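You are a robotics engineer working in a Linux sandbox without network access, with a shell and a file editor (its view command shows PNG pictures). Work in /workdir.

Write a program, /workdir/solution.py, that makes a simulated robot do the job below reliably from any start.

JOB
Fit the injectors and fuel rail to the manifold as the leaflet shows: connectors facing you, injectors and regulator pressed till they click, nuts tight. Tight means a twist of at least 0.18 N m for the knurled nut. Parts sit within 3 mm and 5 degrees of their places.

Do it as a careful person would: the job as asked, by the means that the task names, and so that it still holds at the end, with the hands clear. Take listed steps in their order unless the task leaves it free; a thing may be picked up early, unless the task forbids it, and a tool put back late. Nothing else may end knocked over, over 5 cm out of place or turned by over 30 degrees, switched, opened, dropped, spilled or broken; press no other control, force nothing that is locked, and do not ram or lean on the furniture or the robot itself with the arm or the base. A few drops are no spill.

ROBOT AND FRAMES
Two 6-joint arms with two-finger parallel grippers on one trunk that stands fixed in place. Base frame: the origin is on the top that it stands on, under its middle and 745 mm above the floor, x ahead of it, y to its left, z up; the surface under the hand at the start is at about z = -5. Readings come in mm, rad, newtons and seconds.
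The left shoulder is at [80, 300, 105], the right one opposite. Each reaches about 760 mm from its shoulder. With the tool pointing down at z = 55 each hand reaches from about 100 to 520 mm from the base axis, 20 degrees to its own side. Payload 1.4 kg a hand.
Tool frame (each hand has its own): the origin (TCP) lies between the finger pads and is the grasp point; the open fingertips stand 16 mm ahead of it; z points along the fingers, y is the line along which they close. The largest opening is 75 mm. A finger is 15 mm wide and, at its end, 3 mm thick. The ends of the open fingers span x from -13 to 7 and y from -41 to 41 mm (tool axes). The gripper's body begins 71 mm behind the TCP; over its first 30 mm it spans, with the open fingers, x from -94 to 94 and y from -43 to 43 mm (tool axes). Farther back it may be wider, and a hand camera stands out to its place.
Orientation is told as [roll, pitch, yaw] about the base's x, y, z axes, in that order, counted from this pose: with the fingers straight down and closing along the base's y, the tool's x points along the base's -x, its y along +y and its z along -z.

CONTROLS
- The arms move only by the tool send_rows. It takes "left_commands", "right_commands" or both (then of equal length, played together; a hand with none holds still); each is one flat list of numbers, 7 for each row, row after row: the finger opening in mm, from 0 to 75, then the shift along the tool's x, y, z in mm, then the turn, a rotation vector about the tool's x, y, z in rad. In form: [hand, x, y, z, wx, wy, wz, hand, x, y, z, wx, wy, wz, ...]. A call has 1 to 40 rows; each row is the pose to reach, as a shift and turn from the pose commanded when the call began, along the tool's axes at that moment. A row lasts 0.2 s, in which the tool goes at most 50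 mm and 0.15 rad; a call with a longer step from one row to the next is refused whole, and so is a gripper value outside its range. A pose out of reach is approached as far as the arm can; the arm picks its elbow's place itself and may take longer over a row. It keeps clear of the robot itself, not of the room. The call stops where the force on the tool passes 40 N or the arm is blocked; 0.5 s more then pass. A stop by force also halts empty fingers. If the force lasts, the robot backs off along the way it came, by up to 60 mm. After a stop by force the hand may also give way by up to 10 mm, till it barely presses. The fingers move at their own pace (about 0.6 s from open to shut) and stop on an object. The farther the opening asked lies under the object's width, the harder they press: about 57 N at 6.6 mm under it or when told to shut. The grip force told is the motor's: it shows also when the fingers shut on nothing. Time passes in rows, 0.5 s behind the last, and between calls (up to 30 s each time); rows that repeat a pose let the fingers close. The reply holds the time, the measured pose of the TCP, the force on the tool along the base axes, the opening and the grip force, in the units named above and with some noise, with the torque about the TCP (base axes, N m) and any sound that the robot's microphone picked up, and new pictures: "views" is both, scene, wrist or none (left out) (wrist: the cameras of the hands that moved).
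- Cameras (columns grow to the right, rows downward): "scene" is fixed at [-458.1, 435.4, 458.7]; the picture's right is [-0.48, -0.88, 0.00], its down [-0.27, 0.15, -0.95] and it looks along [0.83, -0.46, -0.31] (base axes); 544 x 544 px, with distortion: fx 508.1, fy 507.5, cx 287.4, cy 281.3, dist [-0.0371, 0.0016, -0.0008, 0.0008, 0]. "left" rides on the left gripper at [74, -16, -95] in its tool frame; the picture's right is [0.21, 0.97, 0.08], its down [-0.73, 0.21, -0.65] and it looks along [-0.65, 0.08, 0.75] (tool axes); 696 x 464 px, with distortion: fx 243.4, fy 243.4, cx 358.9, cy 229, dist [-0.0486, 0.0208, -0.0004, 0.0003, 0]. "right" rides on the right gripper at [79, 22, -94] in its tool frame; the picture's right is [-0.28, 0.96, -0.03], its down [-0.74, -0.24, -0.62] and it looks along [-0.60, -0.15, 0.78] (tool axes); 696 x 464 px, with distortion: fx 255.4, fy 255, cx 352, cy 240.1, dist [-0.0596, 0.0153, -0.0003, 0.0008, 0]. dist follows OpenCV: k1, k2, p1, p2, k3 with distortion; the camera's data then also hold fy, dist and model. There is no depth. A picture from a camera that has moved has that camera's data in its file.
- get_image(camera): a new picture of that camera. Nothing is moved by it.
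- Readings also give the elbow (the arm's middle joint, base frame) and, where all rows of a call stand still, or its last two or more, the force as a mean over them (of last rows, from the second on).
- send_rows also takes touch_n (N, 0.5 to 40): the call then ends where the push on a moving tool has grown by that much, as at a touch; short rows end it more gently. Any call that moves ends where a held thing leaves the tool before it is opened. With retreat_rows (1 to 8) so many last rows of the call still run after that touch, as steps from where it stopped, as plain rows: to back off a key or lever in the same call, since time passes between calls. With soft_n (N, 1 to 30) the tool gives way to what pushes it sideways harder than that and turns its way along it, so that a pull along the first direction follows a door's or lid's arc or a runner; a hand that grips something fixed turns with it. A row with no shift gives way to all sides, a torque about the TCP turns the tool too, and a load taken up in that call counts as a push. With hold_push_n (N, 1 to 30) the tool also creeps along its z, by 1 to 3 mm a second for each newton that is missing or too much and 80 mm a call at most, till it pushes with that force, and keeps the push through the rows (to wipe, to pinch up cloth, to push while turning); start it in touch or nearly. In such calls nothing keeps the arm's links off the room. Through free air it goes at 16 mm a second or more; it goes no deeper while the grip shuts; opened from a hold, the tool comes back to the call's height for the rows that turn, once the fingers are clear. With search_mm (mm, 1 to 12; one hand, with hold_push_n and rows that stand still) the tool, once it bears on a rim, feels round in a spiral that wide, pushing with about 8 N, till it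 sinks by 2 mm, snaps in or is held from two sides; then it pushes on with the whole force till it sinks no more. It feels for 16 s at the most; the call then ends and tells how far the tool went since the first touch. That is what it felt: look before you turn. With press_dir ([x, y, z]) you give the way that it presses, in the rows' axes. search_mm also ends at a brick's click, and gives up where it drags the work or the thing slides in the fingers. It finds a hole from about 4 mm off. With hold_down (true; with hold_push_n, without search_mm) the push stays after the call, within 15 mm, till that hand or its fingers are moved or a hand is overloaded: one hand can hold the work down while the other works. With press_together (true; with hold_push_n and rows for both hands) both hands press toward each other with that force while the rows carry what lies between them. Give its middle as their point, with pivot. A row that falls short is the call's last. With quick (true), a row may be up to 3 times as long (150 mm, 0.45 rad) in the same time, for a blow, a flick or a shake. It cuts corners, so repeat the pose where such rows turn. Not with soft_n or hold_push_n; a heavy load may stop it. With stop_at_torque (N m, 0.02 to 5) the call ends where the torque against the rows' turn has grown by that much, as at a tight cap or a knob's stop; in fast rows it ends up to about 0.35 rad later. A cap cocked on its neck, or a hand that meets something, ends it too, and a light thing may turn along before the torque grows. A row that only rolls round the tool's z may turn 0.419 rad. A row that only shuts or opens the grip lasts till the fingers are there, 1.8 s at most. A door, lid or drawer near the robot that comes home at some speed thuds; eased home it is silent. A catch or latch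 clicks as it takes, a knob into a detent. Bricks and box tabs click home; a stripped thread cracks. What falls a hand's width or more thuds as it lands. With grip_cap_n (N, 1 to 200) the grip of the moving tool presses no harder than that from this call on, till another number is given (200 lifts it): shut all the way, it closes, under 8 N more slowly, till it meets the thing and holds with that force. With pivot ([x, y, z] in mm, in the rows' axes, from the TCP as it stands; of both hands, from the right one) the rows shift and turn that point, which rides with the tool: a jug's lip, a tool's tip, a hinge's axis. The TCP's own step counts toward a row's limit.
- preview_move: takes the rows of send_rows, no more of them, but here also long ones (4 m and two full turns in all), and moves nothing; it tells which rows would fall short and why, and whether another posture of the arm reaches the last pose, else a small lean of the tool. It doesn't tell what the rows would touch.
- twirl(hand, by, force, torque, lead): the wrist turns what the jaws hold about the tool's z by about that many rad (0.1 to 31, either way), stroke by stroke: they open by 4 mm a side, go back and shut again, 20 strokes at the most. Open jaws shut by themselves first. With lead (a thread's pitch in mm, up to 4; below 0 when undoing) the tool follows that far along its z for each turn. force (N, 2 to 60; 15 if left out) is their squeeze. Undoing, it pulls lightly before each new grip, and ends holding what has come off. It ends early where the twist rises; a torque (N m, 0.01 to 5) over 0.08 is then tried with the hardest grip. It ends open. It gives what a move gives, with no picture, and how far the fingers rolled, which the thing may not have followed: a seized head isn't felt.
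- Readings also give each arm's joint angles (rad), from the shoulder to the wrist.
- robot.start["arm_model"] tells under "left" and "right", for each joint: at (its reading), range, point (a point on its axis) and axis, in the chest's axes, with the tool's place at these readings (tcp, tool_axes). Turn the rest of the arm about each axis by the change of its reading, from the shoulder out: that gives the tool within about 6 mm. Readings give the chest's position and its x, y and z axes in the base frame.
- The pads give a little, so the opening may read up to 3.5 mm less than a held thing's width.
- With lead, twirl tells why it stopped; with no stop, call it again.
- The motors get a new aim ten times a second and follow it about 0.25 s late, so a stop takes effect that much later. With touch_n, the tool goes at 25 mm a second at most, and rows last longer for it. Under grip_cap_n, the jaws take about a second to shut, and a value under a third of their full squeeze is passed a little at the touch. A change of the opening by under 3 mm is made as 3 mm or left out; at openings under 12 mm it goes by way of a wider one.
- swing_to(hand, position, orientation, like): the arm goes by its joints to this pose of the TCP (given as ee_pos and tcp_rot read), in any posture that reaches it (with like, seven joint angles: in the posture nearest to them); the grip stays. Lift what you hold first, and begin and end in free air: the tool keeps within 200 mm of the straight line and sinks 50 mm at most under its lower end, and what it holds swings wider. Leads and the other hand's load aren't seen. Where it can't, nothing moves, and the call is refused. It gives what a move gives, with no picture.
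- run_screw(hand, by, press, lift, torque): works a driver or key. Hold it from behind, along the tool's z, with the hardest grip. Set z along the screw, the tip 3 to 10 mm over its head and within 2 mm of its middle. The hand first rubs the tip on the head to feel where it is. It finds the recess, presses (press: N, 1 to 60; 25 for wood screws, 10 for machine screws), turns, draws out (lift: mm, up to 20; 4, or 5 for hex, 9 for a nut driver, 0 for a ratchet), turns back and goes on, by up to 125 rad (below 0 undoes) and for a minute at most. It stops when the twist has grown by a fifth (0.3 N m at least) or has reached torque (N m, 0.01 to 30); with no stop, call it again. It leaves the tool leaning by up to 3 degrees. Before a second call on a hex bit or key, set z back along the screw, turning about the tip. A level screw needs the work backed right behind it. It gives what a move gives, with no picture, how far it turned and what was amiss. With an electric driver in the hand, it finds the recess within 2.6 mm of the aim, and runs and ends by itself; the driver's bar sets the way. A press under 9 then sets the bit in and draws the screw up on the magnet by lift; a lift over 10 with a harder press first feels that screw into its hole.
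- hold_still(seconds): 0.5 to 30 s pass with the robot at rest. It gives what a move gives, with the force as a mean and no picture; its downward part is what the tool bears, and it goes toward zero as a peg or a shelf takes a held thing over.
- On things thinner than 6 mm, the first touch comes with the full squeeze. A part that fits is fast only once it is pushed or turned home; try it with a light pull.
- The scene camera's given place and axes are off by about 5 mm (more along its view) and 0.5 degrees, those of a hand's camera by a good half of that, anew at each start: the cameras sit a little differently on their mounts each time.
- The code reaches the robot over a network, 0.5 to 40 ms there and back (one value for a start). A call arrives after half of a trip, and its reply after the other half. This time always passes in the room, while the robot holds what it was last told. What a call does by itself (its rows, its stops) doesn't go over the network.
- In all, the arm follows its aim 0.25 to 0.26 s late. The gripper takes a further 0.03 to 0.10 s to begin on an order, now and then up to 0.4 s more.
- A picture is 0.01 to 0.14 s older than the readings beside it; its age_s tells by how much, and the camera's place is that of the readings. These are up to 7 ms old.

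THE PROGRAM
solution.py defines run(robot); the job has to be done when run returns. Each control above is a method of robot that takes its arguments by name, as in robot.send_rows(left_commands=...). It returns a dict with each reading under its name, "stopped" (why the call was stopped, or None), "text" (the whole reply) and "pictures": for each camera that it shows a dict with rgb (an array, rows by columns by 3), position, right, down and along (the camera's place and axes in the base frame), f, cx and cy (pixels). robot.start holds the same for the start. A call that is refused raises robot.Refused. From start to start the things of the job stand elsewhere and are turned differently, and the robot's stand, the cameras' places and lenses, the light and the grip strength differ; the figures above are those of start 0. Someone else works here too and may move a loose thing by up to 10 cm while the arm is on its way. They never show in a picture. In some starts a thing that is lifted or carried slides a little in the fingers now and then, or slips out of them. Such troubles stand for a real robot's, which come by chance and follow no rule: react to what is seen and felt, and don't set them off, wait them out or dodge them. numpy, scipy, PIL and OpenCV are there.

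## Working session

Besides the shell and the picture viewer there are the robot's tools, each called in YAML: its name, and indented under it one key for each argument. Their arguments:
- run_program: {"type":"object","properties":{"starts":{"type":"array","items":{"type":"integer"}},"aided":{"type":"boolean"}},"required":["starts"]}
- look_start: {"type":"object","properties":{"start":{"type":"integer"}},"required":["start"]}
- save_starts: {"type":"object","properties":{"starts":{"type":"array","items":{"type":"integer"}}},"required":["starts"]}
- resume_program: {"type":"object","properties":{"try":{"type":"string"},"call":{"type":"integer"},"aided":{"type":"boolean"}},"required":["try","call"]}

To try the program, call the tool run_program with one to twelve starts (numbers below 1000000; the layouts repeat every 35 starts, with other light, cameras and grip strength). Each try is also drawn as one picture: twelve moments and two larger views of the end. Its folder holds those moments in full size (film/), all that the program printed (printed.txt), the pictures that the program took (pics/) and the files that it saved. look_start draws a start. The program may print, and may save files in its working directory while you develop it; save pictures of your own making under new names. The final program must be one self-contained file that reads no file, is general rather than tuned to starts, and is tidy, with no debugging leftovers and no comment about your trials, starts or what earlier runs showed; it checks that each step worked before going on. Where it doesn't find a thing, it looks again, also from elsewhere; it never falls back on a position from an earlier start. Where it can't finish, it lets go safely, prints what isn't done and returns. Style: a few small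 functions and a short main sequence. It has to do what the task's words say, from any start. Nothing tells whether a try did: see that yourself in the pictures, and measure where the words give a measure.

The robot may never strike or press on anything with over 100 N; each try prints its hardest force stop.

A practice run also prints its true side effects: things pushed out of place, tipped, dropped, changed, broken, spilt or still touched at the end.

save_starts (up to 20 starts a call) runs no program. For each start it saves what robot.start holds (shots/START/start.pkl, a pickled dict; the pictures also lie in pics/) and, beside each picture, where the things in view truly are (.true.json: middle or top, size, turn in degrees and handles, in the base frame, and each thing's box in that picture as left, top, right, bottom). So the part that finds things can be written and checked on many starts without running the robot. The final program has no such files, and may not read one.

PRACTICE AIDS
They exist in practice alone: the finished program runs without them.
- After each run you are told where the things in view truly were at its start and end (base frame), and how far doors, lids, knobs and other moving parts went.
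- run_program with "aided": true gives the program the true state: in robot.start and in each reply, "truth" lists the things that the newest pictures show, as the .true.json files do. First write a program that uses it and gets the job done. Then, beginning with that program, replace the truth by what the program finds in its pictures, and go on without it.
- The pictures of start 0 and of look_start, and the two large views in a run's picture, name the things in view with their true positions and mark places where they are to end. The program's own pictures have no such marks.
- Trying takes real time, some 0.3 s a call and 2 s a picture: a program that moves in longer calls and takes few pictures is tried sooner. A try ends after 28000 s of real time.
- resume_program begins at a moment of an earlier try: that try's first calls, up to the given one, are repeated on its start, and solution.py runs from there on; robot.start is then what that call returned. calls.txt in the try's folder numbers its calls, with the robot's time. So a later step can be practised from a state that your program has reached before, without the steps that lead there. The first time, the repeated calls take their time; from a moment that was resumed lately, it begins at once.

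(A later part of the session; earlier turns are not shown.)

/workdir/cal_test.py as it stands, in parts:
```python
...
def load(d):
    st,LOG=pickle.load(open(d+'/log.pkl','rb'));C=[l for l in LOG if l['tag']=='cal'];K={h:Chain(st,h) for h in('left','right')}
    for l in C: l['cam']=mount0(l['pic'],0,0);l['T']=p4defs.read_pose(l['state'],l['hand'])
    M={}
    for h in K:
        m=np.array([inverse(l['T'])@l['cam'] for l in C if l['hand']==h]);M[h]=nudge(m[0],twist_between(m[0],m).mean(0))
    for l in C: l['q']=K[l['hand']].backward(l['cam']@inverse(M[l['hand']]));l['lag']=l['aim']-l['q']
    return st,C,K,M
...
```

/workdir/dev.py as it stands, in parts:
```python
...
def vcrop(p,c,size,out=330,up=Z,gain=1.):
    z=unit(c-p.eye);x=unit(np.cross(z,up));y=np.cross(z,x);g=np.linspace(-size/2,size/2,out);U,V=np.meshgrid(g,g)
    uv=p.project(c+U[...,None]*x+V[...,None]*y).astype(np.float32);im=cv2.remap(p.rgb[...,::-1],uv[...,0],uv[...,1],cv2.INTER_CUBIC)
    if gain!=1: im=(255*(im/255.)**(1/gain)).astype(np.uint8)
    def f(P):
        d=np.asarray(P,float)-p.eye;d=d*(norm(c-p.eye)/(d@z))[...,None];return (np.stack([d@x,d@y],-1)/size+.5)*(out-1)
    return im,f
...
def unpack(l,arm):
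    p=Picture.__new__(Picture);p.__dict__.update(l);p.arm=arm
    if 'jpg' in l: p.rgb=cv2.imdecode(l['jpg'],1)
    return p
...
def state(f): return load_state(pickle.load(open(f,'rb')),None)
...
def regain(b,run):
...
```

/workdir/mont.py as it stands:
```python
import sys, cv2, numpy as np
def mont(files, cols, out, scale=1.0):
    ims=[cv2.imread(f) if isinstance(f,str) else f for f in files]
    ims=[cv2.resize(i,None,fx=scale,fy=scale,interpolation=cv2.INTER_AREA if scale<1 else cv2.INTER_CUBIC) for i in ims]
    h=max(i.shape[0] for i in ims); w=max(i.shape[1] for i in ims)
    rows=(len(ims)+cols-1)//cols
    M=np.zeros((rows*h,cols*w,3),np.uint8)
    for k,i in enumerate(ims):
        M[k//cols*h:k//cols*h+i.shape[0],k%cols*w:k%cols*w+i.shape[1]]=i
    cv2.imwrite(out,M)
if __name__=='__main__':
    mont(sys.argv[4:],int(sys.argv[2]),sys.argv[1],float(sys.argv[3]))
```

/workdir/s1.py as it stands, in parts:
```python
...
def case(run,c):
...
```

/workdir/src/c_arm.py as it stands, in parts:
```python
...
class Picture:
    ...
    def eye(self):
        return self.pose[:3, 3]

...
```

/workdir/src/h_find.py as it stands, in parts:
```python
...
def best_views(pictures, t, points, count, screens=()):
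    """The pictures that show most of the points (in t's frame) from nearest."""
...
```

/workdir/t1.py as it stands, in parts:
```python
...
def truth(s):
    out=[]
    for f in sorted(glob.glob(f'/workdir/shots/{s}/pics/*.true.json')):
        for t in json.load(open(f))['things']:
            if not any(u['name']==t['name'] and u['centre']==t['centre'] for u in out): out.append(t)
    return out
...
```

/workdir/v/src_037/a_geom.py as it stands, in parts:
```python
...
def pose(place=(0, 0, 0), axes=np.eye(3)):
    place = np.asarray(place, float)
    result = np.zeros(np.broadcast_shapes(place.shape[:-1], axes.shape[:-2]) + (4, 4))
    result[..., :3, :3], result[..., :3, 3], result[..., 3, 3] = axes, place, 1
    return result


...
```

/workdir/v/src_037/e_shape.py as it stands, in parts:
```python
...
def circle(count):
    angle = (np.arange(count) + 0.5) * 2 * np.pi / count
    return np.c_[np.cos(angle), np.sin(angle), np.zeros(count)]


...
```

```bash
cd /workdir && A=179 N=40 W=260 ./lg 038_start15 "plan|grip|stock|joint|MISHAP|!!|refit|travel" | head -40; cat dev.py | head -120; cat pf.py
```

```text
179 273 refit seal 0.71 1.18 [-0.8 -0.37 -3.43 0.15 1.15 0.01]
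179 273 plan seal [565.4 258.46 3.95] relay 0.72 left hold 0 pitch -15 [155.61 -19.1 0. ]
180 285 travel right 2 [-0.33 -0.61 1.88 1.31 1.56 0.02]
182 289 travel left 2 [0.08 0.99 0.67 1.24 1.58 0.07]
185 296 refit seal 0.69 0.59 [0.08 0.01 -0.07 0.02 -0.19 0.06]
193 304 grip seal width 14.7 of 19.5 6.5 off [0.41 1.62 -2.21]
195 306 travel left 2 [1.24 0.28 1.77 1.15 1.29 -1.76]
196 308 !! send_rows stopped in row 7 (left hand): the held thing left the tool
196 308 MISHAP the left arm stopped: stopped in row 7 (left hand): the held thing left the tool
202 314 travel left 1 [-0.2 0.63 1.34 1.01 1.16 1.79]
206 320 travel left 1 [-0.22 0.65 1.24 0.98 1.02 1.8 ]
209 322 travel left 1 [-0.19 0.5 1.33 0.96 1.34 1.9 ]
212 325 travel left 2 [0.11 0.45 1.5 1.24 1.83 -1.64]
215 334 travel left 1 [0.4 0.37 1.48 1.48 1.97 -1.73]
218 336 travel left 1 [0.66 0.41 1.67 0.93 2.05 -1.9 ]
221 340 travel left 2 [-0.07 0.61 1.27 1.01 0.86 1.54]
224 350 travel left 1 [-0.22 0.6 1.35 0.66 0.97 2.05]
226 351 stock rail[233. -53. 22.] seal[385. -181. 46.] seal[378. -32. 46.] seal[381. -105. 46.] injector stand[412. 120. 14.] regulator stand[301. -399. 10.] injector[282. 338. 9.] injector[310. -7. 10.] injector[537. 263. 12.] regulator[306. -484. 20.] nut[19
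227 354 travel left 2 [0.16 -0.23 2.34 1.46 2.21 -0.74]
230 363 travel left 1 [0.16 -0.32 2.43 1.11 2.35 -1.6 ]
233 367 travel left 1 [0.06 0.39 1.74 1.05 2.35 -1.58]
236 371 travel left 1 [0.06 0.72 1.31 1.09 2.49 -1.73]
239 374 travel left 1 [0.47 -0.35 2.34 1.46 1.72 -1.21]
242 378 travel left 1 [0.37 -0.13 2.22 1.19 1.98 -1.49]
245 380 travel left 1 [0.21 0.15 1.69 1.32 2.11 -1.77]
248 383 travel left 1 [0.24 0.48 1.65 0.73 2.32 -1.99]
251 386 travel left 2 [0.5 0.19 2. 1.37 1.41 -0.17]
254 390 travel left 1 [0.76 0.15 1.77 1.39 2.02 -1.44]
257 395 travel left 1 [0.8 0.27 1.74 1.39 2.34 -1.81]
260 399 travel left 1 [0.57 0.5 1.36 1.28 2.34 -1.98]
263 401 travel left 2 [0.73 0.49 1.65 1.46 1.28 0.64]
266 408 travel left 1 [0.36 0.43 1.55 1.34 1.05 1.27]
269 413 travel left 1 [0.22 0.39 1.66 0.97 1.25 1.63]
272 418 travel left 1 [0.2 0.47 1.53 0.76 1.13 2.01]
275 420 travel left 1 [-0.34 -0.54 1.9 1.33 1.49 0.04]
277 425 travel right 1 [0.51 -0.4 2.14 1.34 1. 2.01]
280 430 travel right 1 [0.31 -0.3 2.18 0.99 1.04 1.7 ]
283 435 travel right 1 [0.31 -0.18 2.21 0.48 1.32 1.99]
286 440 travel right 2 [0.25 0.6 1.32 0.87 1.28 1.97]
289 442 travel right 2 [0.56 0.31 1.92 1.43 1.41 0.12]
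import os;os.environ.setdefault('OPENBLAS_NUM_THREADS','1')
import glob,pickle,sys,json,time,os
for _f in sorted(glob.glob('/workdir/src/*.py')): exec(compile(open(_f).read(),_f,'exec'))
from mont import mont
_d=os.getcwd();os.makedirs('/tmp/dev',exist_ok=True);os.chdir('/tmp/dev');exec(compile(open('/workdir/dbg.py').read(),'dbg.py','exec'));os.chdir(_d);OUT=sys.stdout
def snap(*a,**k): pass
np.set_printoptions(suppress=True,linewidth=200,precision=2)
class FakeRobot:
    def __init__(s,st): s.start=st
def load_log(d):
    st,LOG,kw=pickle.load(open(d if d.endswith('pkl') else d+'/log.pkl','rb'));arms={}
    for h in('left','right'):
        a=Arm.__new__(Arm);Chain.__init__(a,st,h);a.name=h;a.reply=st;a.part=a.grip=None;a.opening=0;a.hear(st);a.home=a.motors;a.shunned=[];arms[h]=a
    P=[]
    for l in LOG:
        p=unpack(l,arms[l['hand']]);p.arm.told_mount=l['told_mount'];p.arm.assume(np.r_[l['errors'],[0]*3][:30]);p.arm.foot=l.get('foot',p.arm.foot);p.arm.gains=l.get('gains');P.append(p)
    return st,arms,P,kw
def vcrop(p,c,size,out=330,up=Z,gain=1.):
    z=unit(c-p.eye);x=unit(np.cross(z,up));y=np.cross(z,x);g=np.linspace(-size/2,size/2,out);U,V=np.meshgrid(g,g)
    uv=p.project(c+U[...,None]*x+V[...,None]*y).astype(np.float32);im=cv2.remap(p.rgb[...,::-1],uv[...,0],uv[...,1],cv2.INTER_CUBIC)
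    if gain!=1: im=(255*(im/255.)**(1/gain)).astype(np.uint8)
    def f(P):
        d=np.asarray(P,float)-p.eye;d=d*(norm(c-p.eye)/(d@z))[...,None];return (np.stack([d@x,d@y],-1)/size+.5)*(out-1)
    return im,f
def dline(im,a,b,col): cv2.line(im,tuple((np.clip(a,-2e3,2e3)*16).astype(int)),tuple((np.clip(b,-2e3,2e3)*16).astype(int)),col,1,cv2.LINE_AA,4)
def wire(im,f,shape,T,col):
    for c in shape.solids:
        h=ConvexHull(c);uv=f(apply(T,c))
        for k,s in enumerate(h.simplices):
            for m,nb in enumerate(h.neighbors[k]):
                if nb>k and h.equations[k,:3]@h.equations[nb,:3]<.9: a,b=np.delete(s,m);dline(im,uv[a],uv[b],col)
def show(shape,t,views,size=110,out=260,screens=(),gain=1.2,c=None):
    ims=[];c=apply(t,[np.vstack(shape.solids).mean(0)])[0] if c is None else c
    for p in views:
        im,f=vcrop(p,c,size,out,up=Z+.01*X,gain=gain);w=outline(shape,t,p,screens)[0]
        for u in f(w): cv2.circle(im,tuple((u*16).astype(int)),12,(255,0,255),-1,cv2.LINE_AA,4)
        ims.append(im)
    return ims
def setup(s):
    st,arms,P,kw=load_log(f'sv/{s}.pkl');P=[p for p in P if p.tag=='cal'];M,sc=pickle.load(open(f'sv/m{s}.pkl','rb'));balance_colours(arms.values(),P,M,sc)
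    return arms,P,M,sc,kw
def plot(series,w=390,h=260,lim=None,title=''):
    im=np.full((h,w,3),255,np.uint8);lo,hi=lim or (min(np.nanmin(s) for s in series),max(np.nanmax(s) for s in series));hi+=1e-9
    for s,c in zip(series,[(0,0,0),(0,0,220),(0,160,0),(220,0,0),(200,0,200),(0,160,200)]):
        p=np.c_[np.linspace(5,w-5,len(s)),h-8-(np.array(s)-lo)/(hi-lo)*(h-28)];cv2.polylines(im,[(p*16).astype(np.int32)],False,c,1,cv2.LINE_AA,4)
    cv2.putText(im,'%s %.2f..%.2f'%(title,lo,hi),(4,14),0,.45,(0,0,0),1,cv2.LINE_AA);im[-1]=im[:,-1]=0;return im
def unpack(l,arm):
    p=Picture.__new__(Picture);p.__dict__.update(l);p.arm=arm
    if 'jpg' in l: p.rgb=cv2.imdecode(l['jpg'],1)
    return p
def fake_bench(s):
    arms,P,M,sc,kw=setup(s);b=Bench.__new__(Bench);b.arms=list(arms.values());b.manifold,b.scale=M,sc;b.kinds=make_kinds(sc);b.block=MANIFOLD.moved(scale=sc)
    b.fixed=[b.block.moved(M),find_leaflet(kw['pts'],M),find_neighbours(P),TRUNK];b.things=[Thing(b.kinds[n],t) for n,f in pickle.load(open(f'sv/f{s}.pkl','rb')).items() for t in f]
    for a in b.arms: a.aim=a.motors=PARK.copy();a.aim_known=True;a.bias=np.zeros(6);a.reply={a.name+'_gripper_width':0.}
    return b
def load_snap(f,b):
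    n,t,L=pickle.load(open(f,'rb'));return b.kinds[n],t,[unpack(l,[a for a in b.arms if a.name==l['hand']][0]) for l in L]
def state(f): return load_state(pickle.load(open(f,'rb')),None)
def to_truth(b,s):
    from t1 import truth
    A=[];B=[];T=truth(s)
    for th in b.things:
        if th.kind.name in('seal','nut','spacer'):
            c=apply(th.pose,[(th.kind.skin.min(0)+th.kind.skin.max(0))/2])[0];L=[t['centre'] for t in T if th.kind.name in t['name']]
            u=min(L,key=lambda u:norm(u-c))
            if norm(u-c)<45: A.append(c);B.append(u)
    A=np.array(A);B=np.array(B);R=Rotation.align_vectors(B-B.mean(0),A-A.mean(0))[0].as_matrix();W=pose(B.mean(0)-R@A.mean(0),R);return W,apply(W,A)-B
def snaps(run,tag,name):
    S=sorted(glob.glob(f'runs/{run}/s/*_state.pkl'));cache={}
    for f in sorted(glob.glob(f'runs/{run}/s/*_{tag}.pkl')):
        c=int(os.path.basename(f)[:4])
        if pickle.load(open(f,'rb'))[0]!=name: continue
        g=([s for s in S if int(os.path.basename(s)[:4])<=c] or S)[-1 if any(int(os.path.basename(s)[:4])<=c for s in S) else 0]
        if g not in cache: cache={g:state(g)}
        b=cache[g];yield (c,b,*load_snap(f,b))
make_kinds=functools.lru_cache(maxsize=None)(make_kinds)
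def pic_calls(run):
    C=[int(l.split()[0]) for l in open(f'runs/{run}/calls.txt') if 'get_image' in l]
    F=[f for f in sorted(glob.glob(f'runs/{run}/pics/*.png'),key=lambda f:int(os.path.basename(f).split('_')[0])) if not os.path.basename(f).startswith('000')]
    return C,F
def raw_pic(f,arms,width=0.):
    shot=json.load(open(f[:-3]+'json'));shot['rgb']=cv2.imread(f)[...,::-1].copy();a=[a for a in arms if a.name in f][0]
    r=a.reply;a.reply={a.name+'_gripper_width':width};p=Picture(a,shot);a.reply=r;p.lag=0*p.lag;p.locate();return p
def regain(b,run):
    for d in [f'runs/{run}']+sorted(glob.glob('runs/03*_'+run.split('_')[1]))[::-1]:
        if os.path.exists(d+'/log.pkl'):
            st,arms,P,kw=load_log(d)
            if len(P)<20: continue
            balance_colours(arms.values(),P,b.manifold,b.scale)
            for a in b.arms: a.gains=arms[a.name].gains
            return P
def judge(robot,b):
    T={}
    for c in ([-60,60],[-60,-60],[80,0]):
        for a in b.arms:
            b.park(b.other(a));b.view([a],apply(b.site(c,50),60*circle(8)))
            for t in robot.truth: T[(t['name'],*np.round(np.array(t['centre'])/1).tolist())]=t
    for a in b.arms: b.park(a)
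    robot.get_image(camera='scene')
    for t in robot.truth: T[(t['name'],*np.round(np.array(t['centre'])/1).tolist())]=t
    pickle.dump((b.scale,list(T.values())),open('truth.pkl','wb'))
def run(robot):
    robot=Spy(robot);b=None
    try:
        b=begin(robot)
        if CALLS[0]<20 and 'drop_test' in globals(): return drop_test(b)
        for n,sites,f in STEPS:
            for at in sites:
                if not any(t.fitted and t.kind.name==n and offset(b.site(at,0),t.pose)[0]<9 for t in b.things): install(b,n,at,f)
        log('ALLDONE')
    except Exception: log('FAILED',traceback.format_exc()[-500:])
    if b: judge(robot,b)
```

View /workdir/runs/038_start15/film.png

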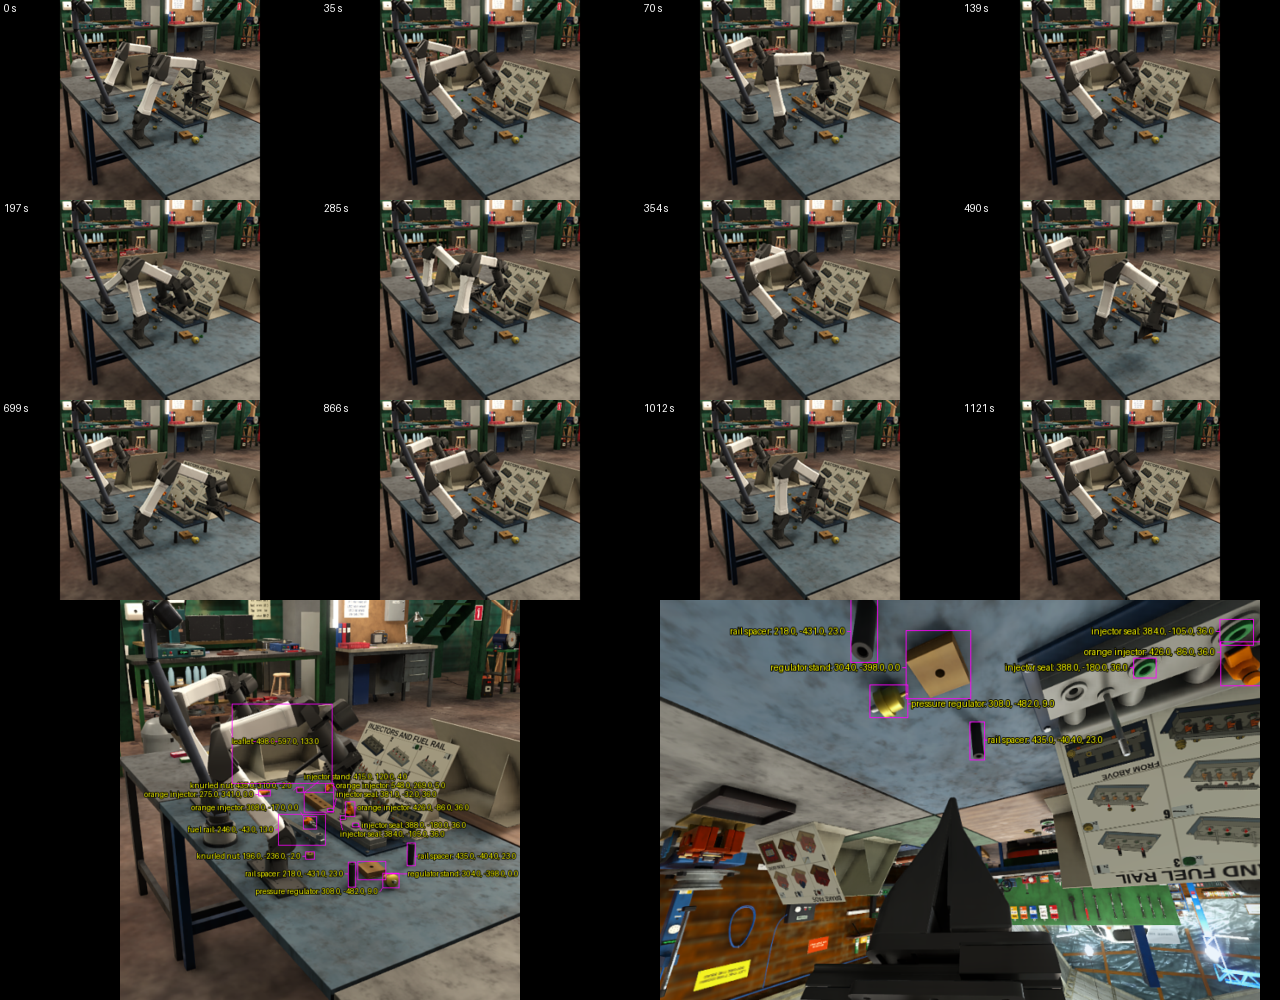

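```bash
cd /workdir && cat runs/038_start15/printed.txt | head -20; cat dbg.py; sed -n 190,200p runs/038_start15/calls.txt | cut -c1-250; python3 - <<'E'
import pickle
s,T=pickle.load(open('/workdir/runs/038_start15/truth.pkl','rb'))
for t in T:
    if 'seal' in t['name']: print(t['name'],t['centre'])
E
```

```text
import pickle,time,os,base64,zlib,traceback
OUT=open('out.txt','w');CALLS=[0,0.0];T0=time.time();NS=[0];os.makedirs('s',exist_ok=True)
import collections
def log(*a): print('%d %.0f'%tuple(CALLS),*a,file=OUT,flush=True)
np.set_printoptions(suppress=True,linewidth=200,precision=2)
def slim(r): return {k:v for k,v in r.items() if k!='pictures'}
def pack(p,tag='',**kw): return dict(tag=tag,hand=p.arm.name,errors=p.arm.errors.copy(),foot=p.arm.foot,told_mount=p.arm.told_mount,gains=getattr(p.arm,'gains',None),jpg=cv2.imencode('.jpg',p.rgb,[1,97,cv2.IMWRITE_JPEG_SAMPLING_FACTOR,cv2.IMWRITE_JPEG_SAMPLING_FACTOR_444])[1],**{k:v for k,v in p.__dict__.items() if k in('opening','lens','distortion','motors','lag','pose','tool','joints')},**kw)
LOG=[]
def keep(p,tag,**kw): LOG.append(pack(p,tag,**kw));return p
def dump(robot,**kw): pickle.dump((slim(robot.start),LOG,kw),open('log.pkl','wb'))
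def vcrop(p,c,size,out=330,up=Z,gain=1.):
    z=unit(c-p.eye);x=unit(np.cross(z,up));y=np.cross(z,x);g=np.linspace(-size/2,size/2,out);U,V=np.meshgrid(g,g)
    uv=p.project(c+U[...,None]*x+V[...,None]*y).astype(np.float32);im=cv2.remap(p.rgb[...,::-1],uv[...,0],uv[...,1],cv2.INTER_CUBIC)
    if gain!=1: im=(255*(im/255.)**(1/gain)).astype(np.uint8)
    def f(P):
        d=np.asarray(P,float)-p.eye;d=d*(norm(c-p.eye)/(d@z))[...,None];return (np.stack([d@x,d@y],-1)/size+.5)*(out-1)
    return im,f
def snap(tag,kind,t,pictures,screens=()):
    ims=[];c=apply(t,[(kind.skin.min(0)+kind.skin.max(0))/2])[0]
    for p in pictures[:4]:
        im,f=vcrop(p,c,2*kind.radius+40,520 if kind.name=='rail' else 260,up=Z+.01*X,gain=1.2)
        for u in f(outline(kind.shape,t,p,screens)[0]): cv2.circle(im,tuple((np.clip(u,-999,999)*16).astype(int)),10,(255,0,255),-1,cv2.LINE_AA,4)
        cv2.putText(im,'%d %s %s'%(CALLS[0],tag,p.arm.name[0]),(3,14),0,.5,(0,255,255),1,cv2.LINE_AA);ims.append(im)
    if ims: cv2.imwrite('s/%04d_%s.jpg'%(CALLS[0],tag),np.hstack(ims))
    if KEEP: pickle.dump((kind.name,t,[pack(p) for p in pictures]),open('s/%04d_%s.pkl'%(CALLS[0],tag),'wb'))
KEEP=True
STD=('stops so','t:','left_','right_','chest ','left joints','right joints')
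class Spy:
    def __init__(s,robot): s.r=robot;s.start=robot.start;s.Refused=robot.Refused;s.truth=[]
    def __getattr__(s,n):
        f=getattr(s.r,n)
        def g(**k):
            try: r=f(**k)
            except s.Refused as e: log('!! refused',n,e);raise
            CALLS[0]+=1;CALLS[1]=r.get('t',CALLS[1]);s.truth=r.get('truth') or s.truth
            x=[l for l in r['text'].split('\n') if l and not l.startswith(STD)]
            if (x or r.get('stopped')) and n!='get_image': log('!!',n,r.get('stopped'),' | '.join(x)[:400])
            return r
        return g
def save_state(b,tag=''):
    S=dict(call=CALLS[0],manifold=b.manifold,scale=b.scale,fixed=[f.solids for f in b.fixed[1:3]],things=[(t.kind.name,{k:v for k,v in t.__dict__.items() if k!='kind'}) for t in b.things],
           arms=[dict({k:v for k,v in a.__dict__.items() if k not in('robot','reply','part')},part=b.things.index(a.part) if a.part else None,reply={k:v for k,v in a.reply.items() if k.startswith(('left_','right_'))}) for a in b.arms])
    pickle.dump(S,open('s/%04d_state.pkl'%CALLS[0],'wb'));log('== state',tag,'cpu %.0f real %.0f'%(time.process_time(),time.time()-T0))
def load_state(S,robot):
    b=Bench.__new__(Bench);b.manifold,b.scale=S['manifold'],S['scale'];b.kinds=make_kinds(b.scale);b.block=MANIFOLD.moved(scale=b.scale)
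    b.fixed=[b.block.moved(b.manifold),*map(Shape,S['fixed']),TRUNK];b.things=[];b.arms=[];b.latest=None;CALLS[0]=S['call']
    for n,d in S['things']: t=Thing(b.kinds[n],d['pose']);t.__dict__.update(d);b.things.append(t)
    for d in S['arms']:
        a=Arm.__new__(Arm);a.shunned=[];a.__dict__.update(d);a.robot=robot;a.part=None if d['part'] is None else b.things[d['part']];b.arms.append(a)
        if robot: a.hear(robot.start)
    return b
def tr(robot,name,near=None):
    L=[t for t in robot.truth if name in t['name']]
    if near is not None: L=sorted(L,key=lambda t:norm(np.array(t['centre'])-near))[:1]
    return [(t['centre'],'tilt',t['tilt'],'yaw',t['yaw'],t['foot_top_z']) for t in L]
def shot(b,tag,c,size=70,arms=None):
    ims=[vcrop(a.look(),c,size,260,up=Z+.01*X,gain=1.2)[0] for a in arms or b.arms];cv2.putText(ims[0],'%d %s'%(CALLS[0],tag),(3,14),0,.5,(0,255,255),1,cv2.LINE_AA);cv2.imwrite('s/%04d_%s.jpg'%(CALLS[0],tag),np.hstack(ims))
ROBOT=[None]
def begin(robot):
    ROBOT[0]=robot
    if STATE: return load_state(STATE,robot)
    arms=[Arm(robot,n) for n in('left','right')]
    for S in STATES:
        if all(abs(d['told_mount']-a.told_mount).max()<.6 for d,a in zip(S['arms'],arms)):
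            for a in arms: a.glide([a.aim-[0,.25,0,0,0,0]],opening=0);a.recall_aim();a.glide([PARK])
            n=CALLS[0];b=load_state(S,robot);CALLS[0]=n
            for a in b.arms: a.hear(arms[1].reply)
            return b
    b=Bench(arms);save_state(b,'survey');dump(robot);LOG.clear();return b
def true(thing,arm=None):
    c=apply(arm.tool@arm.grip,[thing.kind.middle])[0] if arm and arm.part else thing.middle
    return tr(ROBOT[0],dict(injector='orange',rail='fuel',regulator='pressure').get(thing.kind.name,thing.kind.name),c) if ROBOT[0] else ''
190 300.6 s send_rows
191 301.4 s send_rows
192 302.1 s send_rows
193 304.0 s send_rows
194 305.5 s send_rows
195 306.2 s swing_to
196 308.3 s send_rows
197 309.0 s send_rows
198 309.8 s send_rows
199 310.7 s send_rows
200 311.4 s send_rows
injector seal [761.0, 212.0, -1.0]
injector seal [381.0, -32.0, 36.0]
injector seal [384.0, -105.0, 36.0]
injector seal [388.0, -180.0, 36.0]
```

```bash
cd /workdir && cat > q1.py <<'E'
from s1 import *
b,th,near,P,tr=case('038_start15',325) if 0 else (None,)*5
near,L=pickle.load(open('runs/038_start15/s/0325_search.pkl','rb'))
b=state('runs/038_start15/s/0196_state.pkl');regain(b,'038_start15')
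P=[unpack(l,[a for a in b.arms if a.name==l['hand']][0]) for l in L]
c=np.array([757,212,10.])
V=best_views(P,pose(c),12*circle(4),6)
ims=[vcrop(p,c,300,330)[0] for p in V]
print([p.eye.round() for p in V])
cv2.imwrite('v/a.png',np.vstack([np.hstack(ims[:3]),np.hstack(ims[3:6])]))
print(b.fixed[1].solids[0].round())
E
python3 q1.py; grep -h "grip seal" runs/038_*/out.txt | awk '{print $6,$8,$9,$11,$12,$13,$14}' | head -60 | column -c 200
```

```text
[array([504., 336., 242.]), array([497.,  75., 239.]), array([492., 178., 292.]), array([ 518., -283.,  238.])]Traceback (most recent call last):
  File "/workdir/q1.py", line 10, in <module>
    cv2.imwrite('v/a.png',np.vstack([np.hstack(ims[:3]),np.hstack(ims[3:6])]))
                          ~~~~~~~~~^^^^^^^^^^^^^^^^^^^^^^^^^^^^^^^^^^^^^^^^^^
    return _nx.concatenate(arrs, 0, dtype=dtype, casting=casting)
           ~~~~~~~~~~~~~~~^^^^^^^^^^^^^^^^^^^^^^^^^^^^^^^^^^^^^^^
ValueError: all the input array dimensions except for the concatenation axis must match exactly, but along dimension 1, the array at index 0 has size 990 and the array at index 1 has size 330
bash: column: command not found
```

View /workdir/v/a.png

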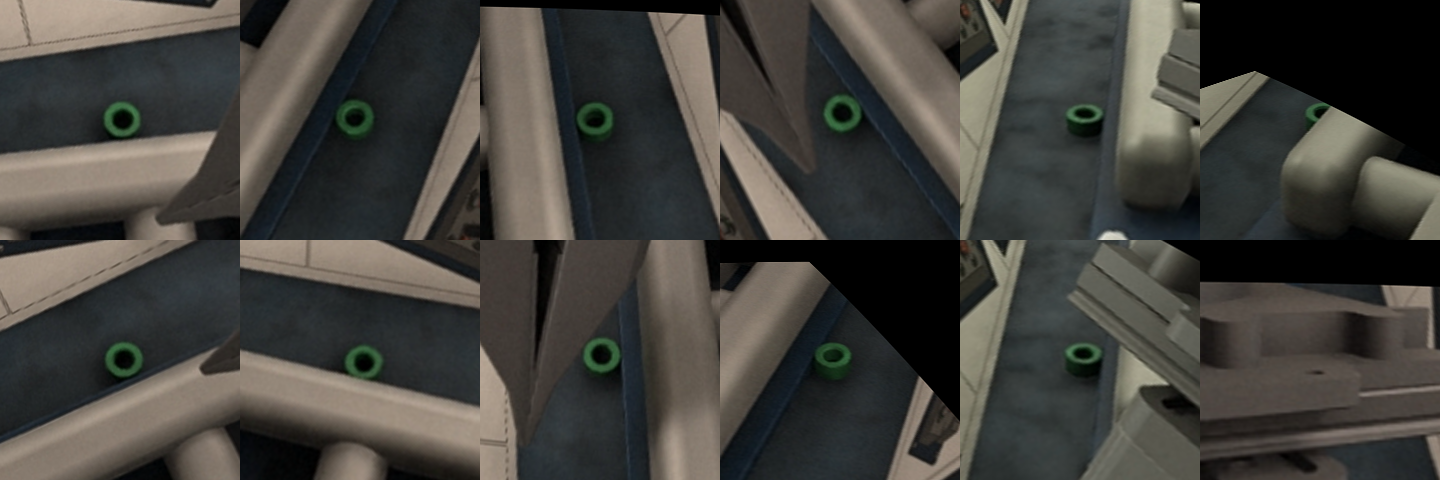

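```bash
cd /workdir && sed -i "s/^cv2.imwrite.*/cv2.imwrite('v\/a.png',np.hstack(ims))/" q1.py && python3 q1.py; grep -h "grip seal" runs/038_*/out.txt | awk '{printf "%s/%s %s | ", $6,$8,$NF}' | cut -c1-1500
```

```text
[array([504., 336., 242.]), array([497.,  75., 239.]), array([492., 178., 292.]), array([ 518., -283.,  238.])]
[[ 537. -299.    0.]
 [ 758. -287.    1.]
 [ 708. -290.  296.]
 [ 754. -288.  296.]
 [ 489.  182.    0.]
 [ 710.  193.    1.]
 [ 660.  191.  296.]
 [ 706.  193.  296.]]
16.7/20.9 0.11] | 15.6/20.9 0.11] | 15.6/20.9 0.92] | 16.0/20.9 -0.41] | 15.6/20.9 0.82] | 16.8/21.5 -0.47] | 15.8/21.5 -2.24] | 16.0/21.5 0.36] | 16.0/21.5 0.49] | 16.8/21.5 ] | 16.2/21.5 -0.22] | 14.0/19.2 -1.71] | 29.4/19.2 1.94] | 14.2/19.2 -0.07] | 13.7/19.2 -0.09] | 14.0/19.2 0.07] | 13.9/19.2 -1.11] | 15.4/19.5 0.62] | 15.0/19.5 0.17] | 14.5/19.5 0.68] | 14.7/19.5 -2.21] | 18.0/21.5 -0.02] | 17.3/21.5 0.39] | 17.0/21.5 2.09] | 17.2/21.5 -0.74] | 16.8/21.5 -5.53] | 18.0/21.5 ] | 16.7/21.5 -2.32] | 14.9/19.6 -0.33] | 14.9/19.6 0.49] | 15.2/19.6 -0.15] | 14.9/19.6 0.95] | 14.6/19.6 -3.25] | 14.9/19.6 0.01] | 16.1/20.8 -1.25] | 15.6/20.8 0.77] | 16.1/20.8 -0.15] | 16.1/20.8 0.91] | 15.6/20.6 -0.13] | 15.6/20.6 -0.72] | 15.4/20.6 -0.08] | 16.1/20.6 1.09] | 14.7/19.6 0.11] | 12.8/19.6 ] | 15.0/19.6 -0.46] | 14.3/19.6 -3.05] | 16.2/21.4 0.66] | 16.2/21.4 ] | 
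```

View /workdir/v/a.png

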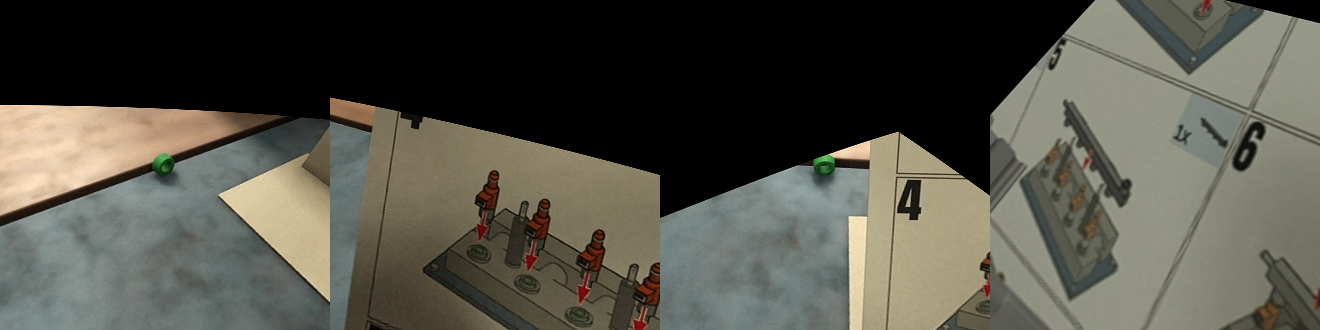

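```bash
cd /workdir && A=1100 N=90 W=200 ./lg 038_start16 "plan|grip|MISHAP|!!|refit|settle|sight|feel|register|travel" | head -100; cat k7.py
```

```text
1100 1704 travel right 1 [0.92 0.27 1.65 1.34 2.25 -1.54]
1103 1706 travel right 1 [1.04 0.35 1.69 1.17 1.96 -1.66]
1106 1709 travel right 1 [1.23 0.32 1.79 1.29 1.86 -1.04]
1109 1712 travel right 1 [0.89 0.3 1.79 1.48 1.62 -0.6 ]
1112 1716 travel right 1 [0.68 0.2 1.96 1.31 1.79 -0.96]
1115 1719 travel right 1 [0.67 0.19 1.91 1.46 2.26 -1.44]
1118 1724 travel right 1 [0.7 0.23 1.75 1.35 2.17 -1.34]
1120 1725 plan rail [308.26 -172.6 23.79] relay 0.01 right hold 0 pitch 0 [187.24 62.84 0. ]
1121 1729 travel right 1 [0.6 0.13 1.91 1.13 1.56 -1.17]
1124 1732 refit rail 0.47 1.12 [0.6 1.01 -1.32 0.38 -0.16 -0.13]
1125 1733 settle right 1 [-0.64 -1.23 -0.46] [0. -0. -0. 0. 0. 0.]
1127 1735 settle right 2 [0.36 0.41 -0.65] [-1.76 0.82 0.5 -3.18 -1.14 -0.98]
1128 1736 settle right 1 [0.08 -1.03 0.01] [-1.76 0.82 0.5 -3.18 -1.14 -0.98]
1130 1738 grip rail width 21.2 of 18.9 53.7 off [-0. 0.9 1.18]
1132 1740 travel right 2 [1.24 0.58 1.3 1.28 1.55 -0.32]
1137 1746 settle right 4 [0.52 -0.34 -1.98] [1.7 -21.14 -14.91 22.07 9.79 1.69]
1143 1753 plan rail [189.16 50.63 22.6 ] direct 10.22 left hold 1 pitch -53 [410.64 -189.97 113.46]
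1144 1756 travel right 1 [-0.36 -0.56 1.89 1.34 1.51 -0.03]
1146 1760 travel left 2 [0.68 -0.57 2.63 0.4 0.89 -0.64]
1149 1766 refit rail 0.45 1.08 [1. -1.72 -0.01 -0.49 -0.01 -0.16]
1150 1767 settle left 1 [-0.08 1.22 -0.09] [0. 0. 0. -0. -0. -0.]
1153 1769 settle left 3 [-1.09 -0. 0.35] [-1.55 1.64 1.2 -7.93 -0.8 -1.55]
1156 1772 settle left 3 [0.88 -0.38 -0.08] [-1.71 -0.7 -2.45 -3.25 0.7 -2. ]
1158 1774 grip rail width 21.2 of 18.9 54 off [-0.23 -0.82 0.63]
1160 1776 travel left 1 [0.83 0.72 0.82 0.78 1.13 -0.36]
1168 1787 settle left 7 [-7.08 14.98 -14.08] [17.73 -18.86 -15.08 -40. -40. 5.59]
1168 1787 MISHAP the rail doesnt go in [set_in feel_in] [([426 -169 158] tilt 5 yaw -78 [116 200])]
1170 1790 travel left 1 [0.68 -0.56 2.64 0.39 0.88 -0.64]
1175 1797 settle left 4 [-5.88 2.35 -3.99] [-2.44 -14.69 -23.37 -40. -40. 4.41]
1181 1803 plan rail [190.12 49.1 22.69] direct 14.20 left hold 1 pitch -53 [410.64 -189.97 113.46]
1182 1806 travel left 1 [0.67 -0.56 2.63 0.39 0.88 -0.64]
1185 1808 refit rail 0.42 1.00 [-1.1 -5.67 -0.53 -0.37 -0.24 -1.11]
1185 1808 plan rail [188.69 43.54 22.25] direct 14.18 left hold 1 pitch -53 [410.64 -189.97 113.46]
1186 1811 travel left 1 [0.69 -0.54 2.63 0.36 0.88 -0.64]
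1188 1812 refit rail 0.42 1.00 [2.02 -2.26 -1.02 -0.3 -0.42 -0.04]
1189 1813 settle left 1 [-0.24 -0. -1.03] [0. 0. 0. 0. 0. 0.]
1193 1816 settle left 4 [2.7 0.91 6.1 ] [2.39 30.62 40. -40. -32.17 -40. ]
1194 1817 !! send_rows stopped in row 5 (left hand): the force on the tool passed its limit at 42 N 
1194 1817 MISHAP the left arm stopped: stopped in row 5 (left hand): the force on the tool passed its limit at 42 N 
1198 1821 travel left 1 [0.48 -0.4 2.32 0.91 0.8 1.53]
1202 1829 travel left 1 [0.23 -0.26 2.37 0.68 0.83 1.82]
1205 1831 travel left 1 [0.23 -0.46 2.46 0.96 1.21 1.84]
1208 1834 travel left 1 [0.5 -0.5 2.54 1.07 1.12 1.68]
1211 1837 travel left 1 [0.63 -0.41 2.52 0.84 0.73 1.54]
1214 1840 travel left 1 [0.95 0.44 1.77 1.02 0.87 0.97]
1217 1843 travel left 1 [0.75 0.4 1.71 1.03 0.92 1.26]
1220 1846 travel left 1 [0.6 0.46 1.61 1.02 1.12 1.31]
1222 1847 plan rail [188.29 46.64 23.16] relay 0.08 right hold 0 pitch 0 [211.81 -48.33 0. ]
1223 1852 travel left 1 [-0.33 -0.57 1.88 1.31 1.54 -0. ]
1225 1856 travel right 1 [1.23 0.56 1.31 1.28 1.53 -0.32]
1228 1860 refit rail 0.49 1.17 [-1.09 0.51 -1.01 0.15 -0.92 0.27]
1230 1862 settle right 2 [-0.6 -1.08 -2.27] [-3.34 -1.1 -0.21 -0.52 -1.15 -0.83]
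1231 1863 settle right 1 [0.37 -0.96 0.8 ] [-3.34 -1.1 -0.21 -0.52 -1.15 -0.83]
1234 1866 settle right 3 [-0.26 0.85 -0.5 ] [0.42 3.54 -4.77 2.82 0.55 -0.26]
1236 1867 grip rail width 21.2 of 18.9 54.5 off [-1.06 0.25 -0.23]
1238 1869 travel right 2 [1.08 0.21 1.81 1.14 1.55 -0.7 ]
1242 1874 settle right 3 [-0.08 0.96 -0.11] [-1.53 -12.77 -16.52 17.43 12.74 0.89]
1248 1880 plan rail [216.25 -59.88 22.6 ] direct 14.19 left hold 1 pitch -53 [410.64 -189.97 113.46]
1249 1883 travel right 1 [-0.36 -0.56 1.89 1.34 1.51 -0.03]
1251 1888 travel left 1 [1.04 -0.19 2.45 -0.01 1.3 -0.19]
1254 1893 refit rail 0.49 1.18 [1.31 -6.04 -1.15 -0.86 -0.5 -1.23]
1254 1893 plan rail [217.11 -65.66 21.65] relay 0.02 right hold 0 pitch 0 [179.34 33.35 0. ]
1255 1896 travel left 1 [-0.33 -0.57 1.88 1.31 1.54 -0. ]
1257 1901 travel right 1 [1.07 0.2 1.83 1.14 1.56 -0.69]
1260 1906 refit rail 0.46 1.09 [-0.55 6.79 0.02 1.58 0.3 0.86]
1260 1906 plan rail [216.86 -59.44 21.33] direct 14.22 left hold 1 pitch -53 [410.64 -189.97 113.46]
1261 1909 travel right 1 [-0.36 -0.56 1.89 1.34 1.51 -0.03]
1263 1914 travel left 1 [1.04 -0.18 2.44 0.01 1.3 -0.2 ]
1265 1918 refit rail 0.48 1.14 [2.06 -5.41 0.02 -1.54 -0.44 -0.44]
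1265 1918 plan rail [218.65 -64.27 21.69] relay 0.03 right hold 0 pitch 0 [154.67 -28.68 0. ]
1266 1921 travel left 1 [-0.33 -0.57 1.88 1.31 1.54 -0. ]
1268 1926 travel right 1 [1.07 0.21 1.82 1.13 1.57 -0.69]
1270 1930 refit rail 0.49 1.16 [-2.07 5.39 -0.01 1.43 0.27 0.45]
1271 1932 settle right 1 [0.18 -1.63 0.88] [0. 0. 0. 0. 0. 0.]
1272 1932 settle right 1 [0.52 -0.9 0.92] [0. 0. 0. 0. 0. 0.]
1273 1934 settle right 1 [0.24 -0.16 -0.73] [0. 0. 0. 0. 0. 0.]
1275 1935 grip rail width 21.2 of 18.9 54 off [-0.3 -0.54 1. ]
1277 1938 travel right 1 [1.28 0.18 1.84 1.13 1.55 -0.62]
1282 1942 settle right 4 [-1.74 -0.52 -0.51] [-1.58 -21.92 -5.56 14.35 11.02 0.67]
1288 1949 MISHAP the rail cant be brought to its place [set_in bring] [([172 -27 23] tilt 0 yaw -71 [-2 48])]
1291 1952 plan rail [160.46 -39.61 22.6 ] direct 14.12 left hold 1 pitch -53 [410.64 -189.97 113.46]
1292 1955 travel right 1 [-0.36 -0.56 1.89 1.34 1.51 -0.03]
1294 1960 travel left 1 [1.3 -0.39 2.59 0.03 1.6 0.05]
1297 1965 refit rail 0.53 1.26 [0.46 -5.21 -0.73 -0.63 -0.72 -0.38]
1298 1966 settle left 1 [0.63 -0.37 -0.5 ] [0. 0. 0. -0. -0. -0.]
1301 1968 settle left 3 [0.05 0.73 0.45] [1.67 -1.99 -1.89 -1.26 3.3 1.9 ]
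1302 1970 settle left 1 [-0.08 0.15 0.52] [1.67 -1.99 -1.89 -1.26 3.3 1.9 ]
1304 1971 grip rail width 21.2 of 18.9 53.9 off [1.41 0.46 -0.35]
1306 1974 travel left 2 [0.83 0.72 0.82 0.78 1.13 -0.36]
1314 1982 settle left 7 [-4.37 3.07 -3.78] [-0.11 -31.35 -24.12 -40. -25.63 3.91]
from dev import *
F={}
for d in sorted(glob.glob('runs/03[2-9]_start*')):
    S=sorted(glob.glob(d+'/s/*_state.pkl'))
    if S: F[int(d.split('start')[1])]=S[0]
B={k:pickle.load(open(f,'rb')) for k,f in F.items()}
for k,s in sorted(B.items()): print(k,s['manifold'][:2,3].round(),'%.0f %.2f'%(57.3*np.arcsin(s['manifold'][1,0]),s['scale']),[round(a['errors'][3].item(),2) for a in s['arms']],end='; ')
print();rng=np.random.default_rng(0);R=[]
def log(*a):pass
for ka in list(B):
  b=state(F[ka]);b.things=[]
  for km in rng.choice(list(B),5):
    b.scale=sc=[.95,1.0,1.04,1.075][rng.integers(4)];M=B[km]['manifold'].copy();M[2,3]=41.5*sc;b.manifold=M;b.kinds=make_kinds(sc);b.fixed=[MANIFOLD.moved(scale=sc).moved(M),Shape(B[km]['fixed'][0]),TRUNK]
    s=SEATS['rail'];site=b.site((0,0),s.end);th=Thing(b.kinds['rail'],site);o=[]
    for a in b.arms:
        T=Transfer.__new__(Transfer);T.arm,T.kind,T.grips=a,th.kind,grips_for(th.kind,sc);T.solid=sum(b.fixed,Shape())
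        c=T.costs(shifted(site,3*Z),(s.rim-s.end)*sc+15,np.isfinite(T.grips.costs)&T.grips.proper)+T.grips.costs
        o.append((c.min(),np.degrees(PITCHES[np.unravel_index(c.argmin(),c.shape)[1]])))
    R.append((*min(o),ka,km,sc))
R=np.array(sorted(R));print(len(R),np.percentile(R[:,0],[25,50,75,90]));print(R[-14:])
```

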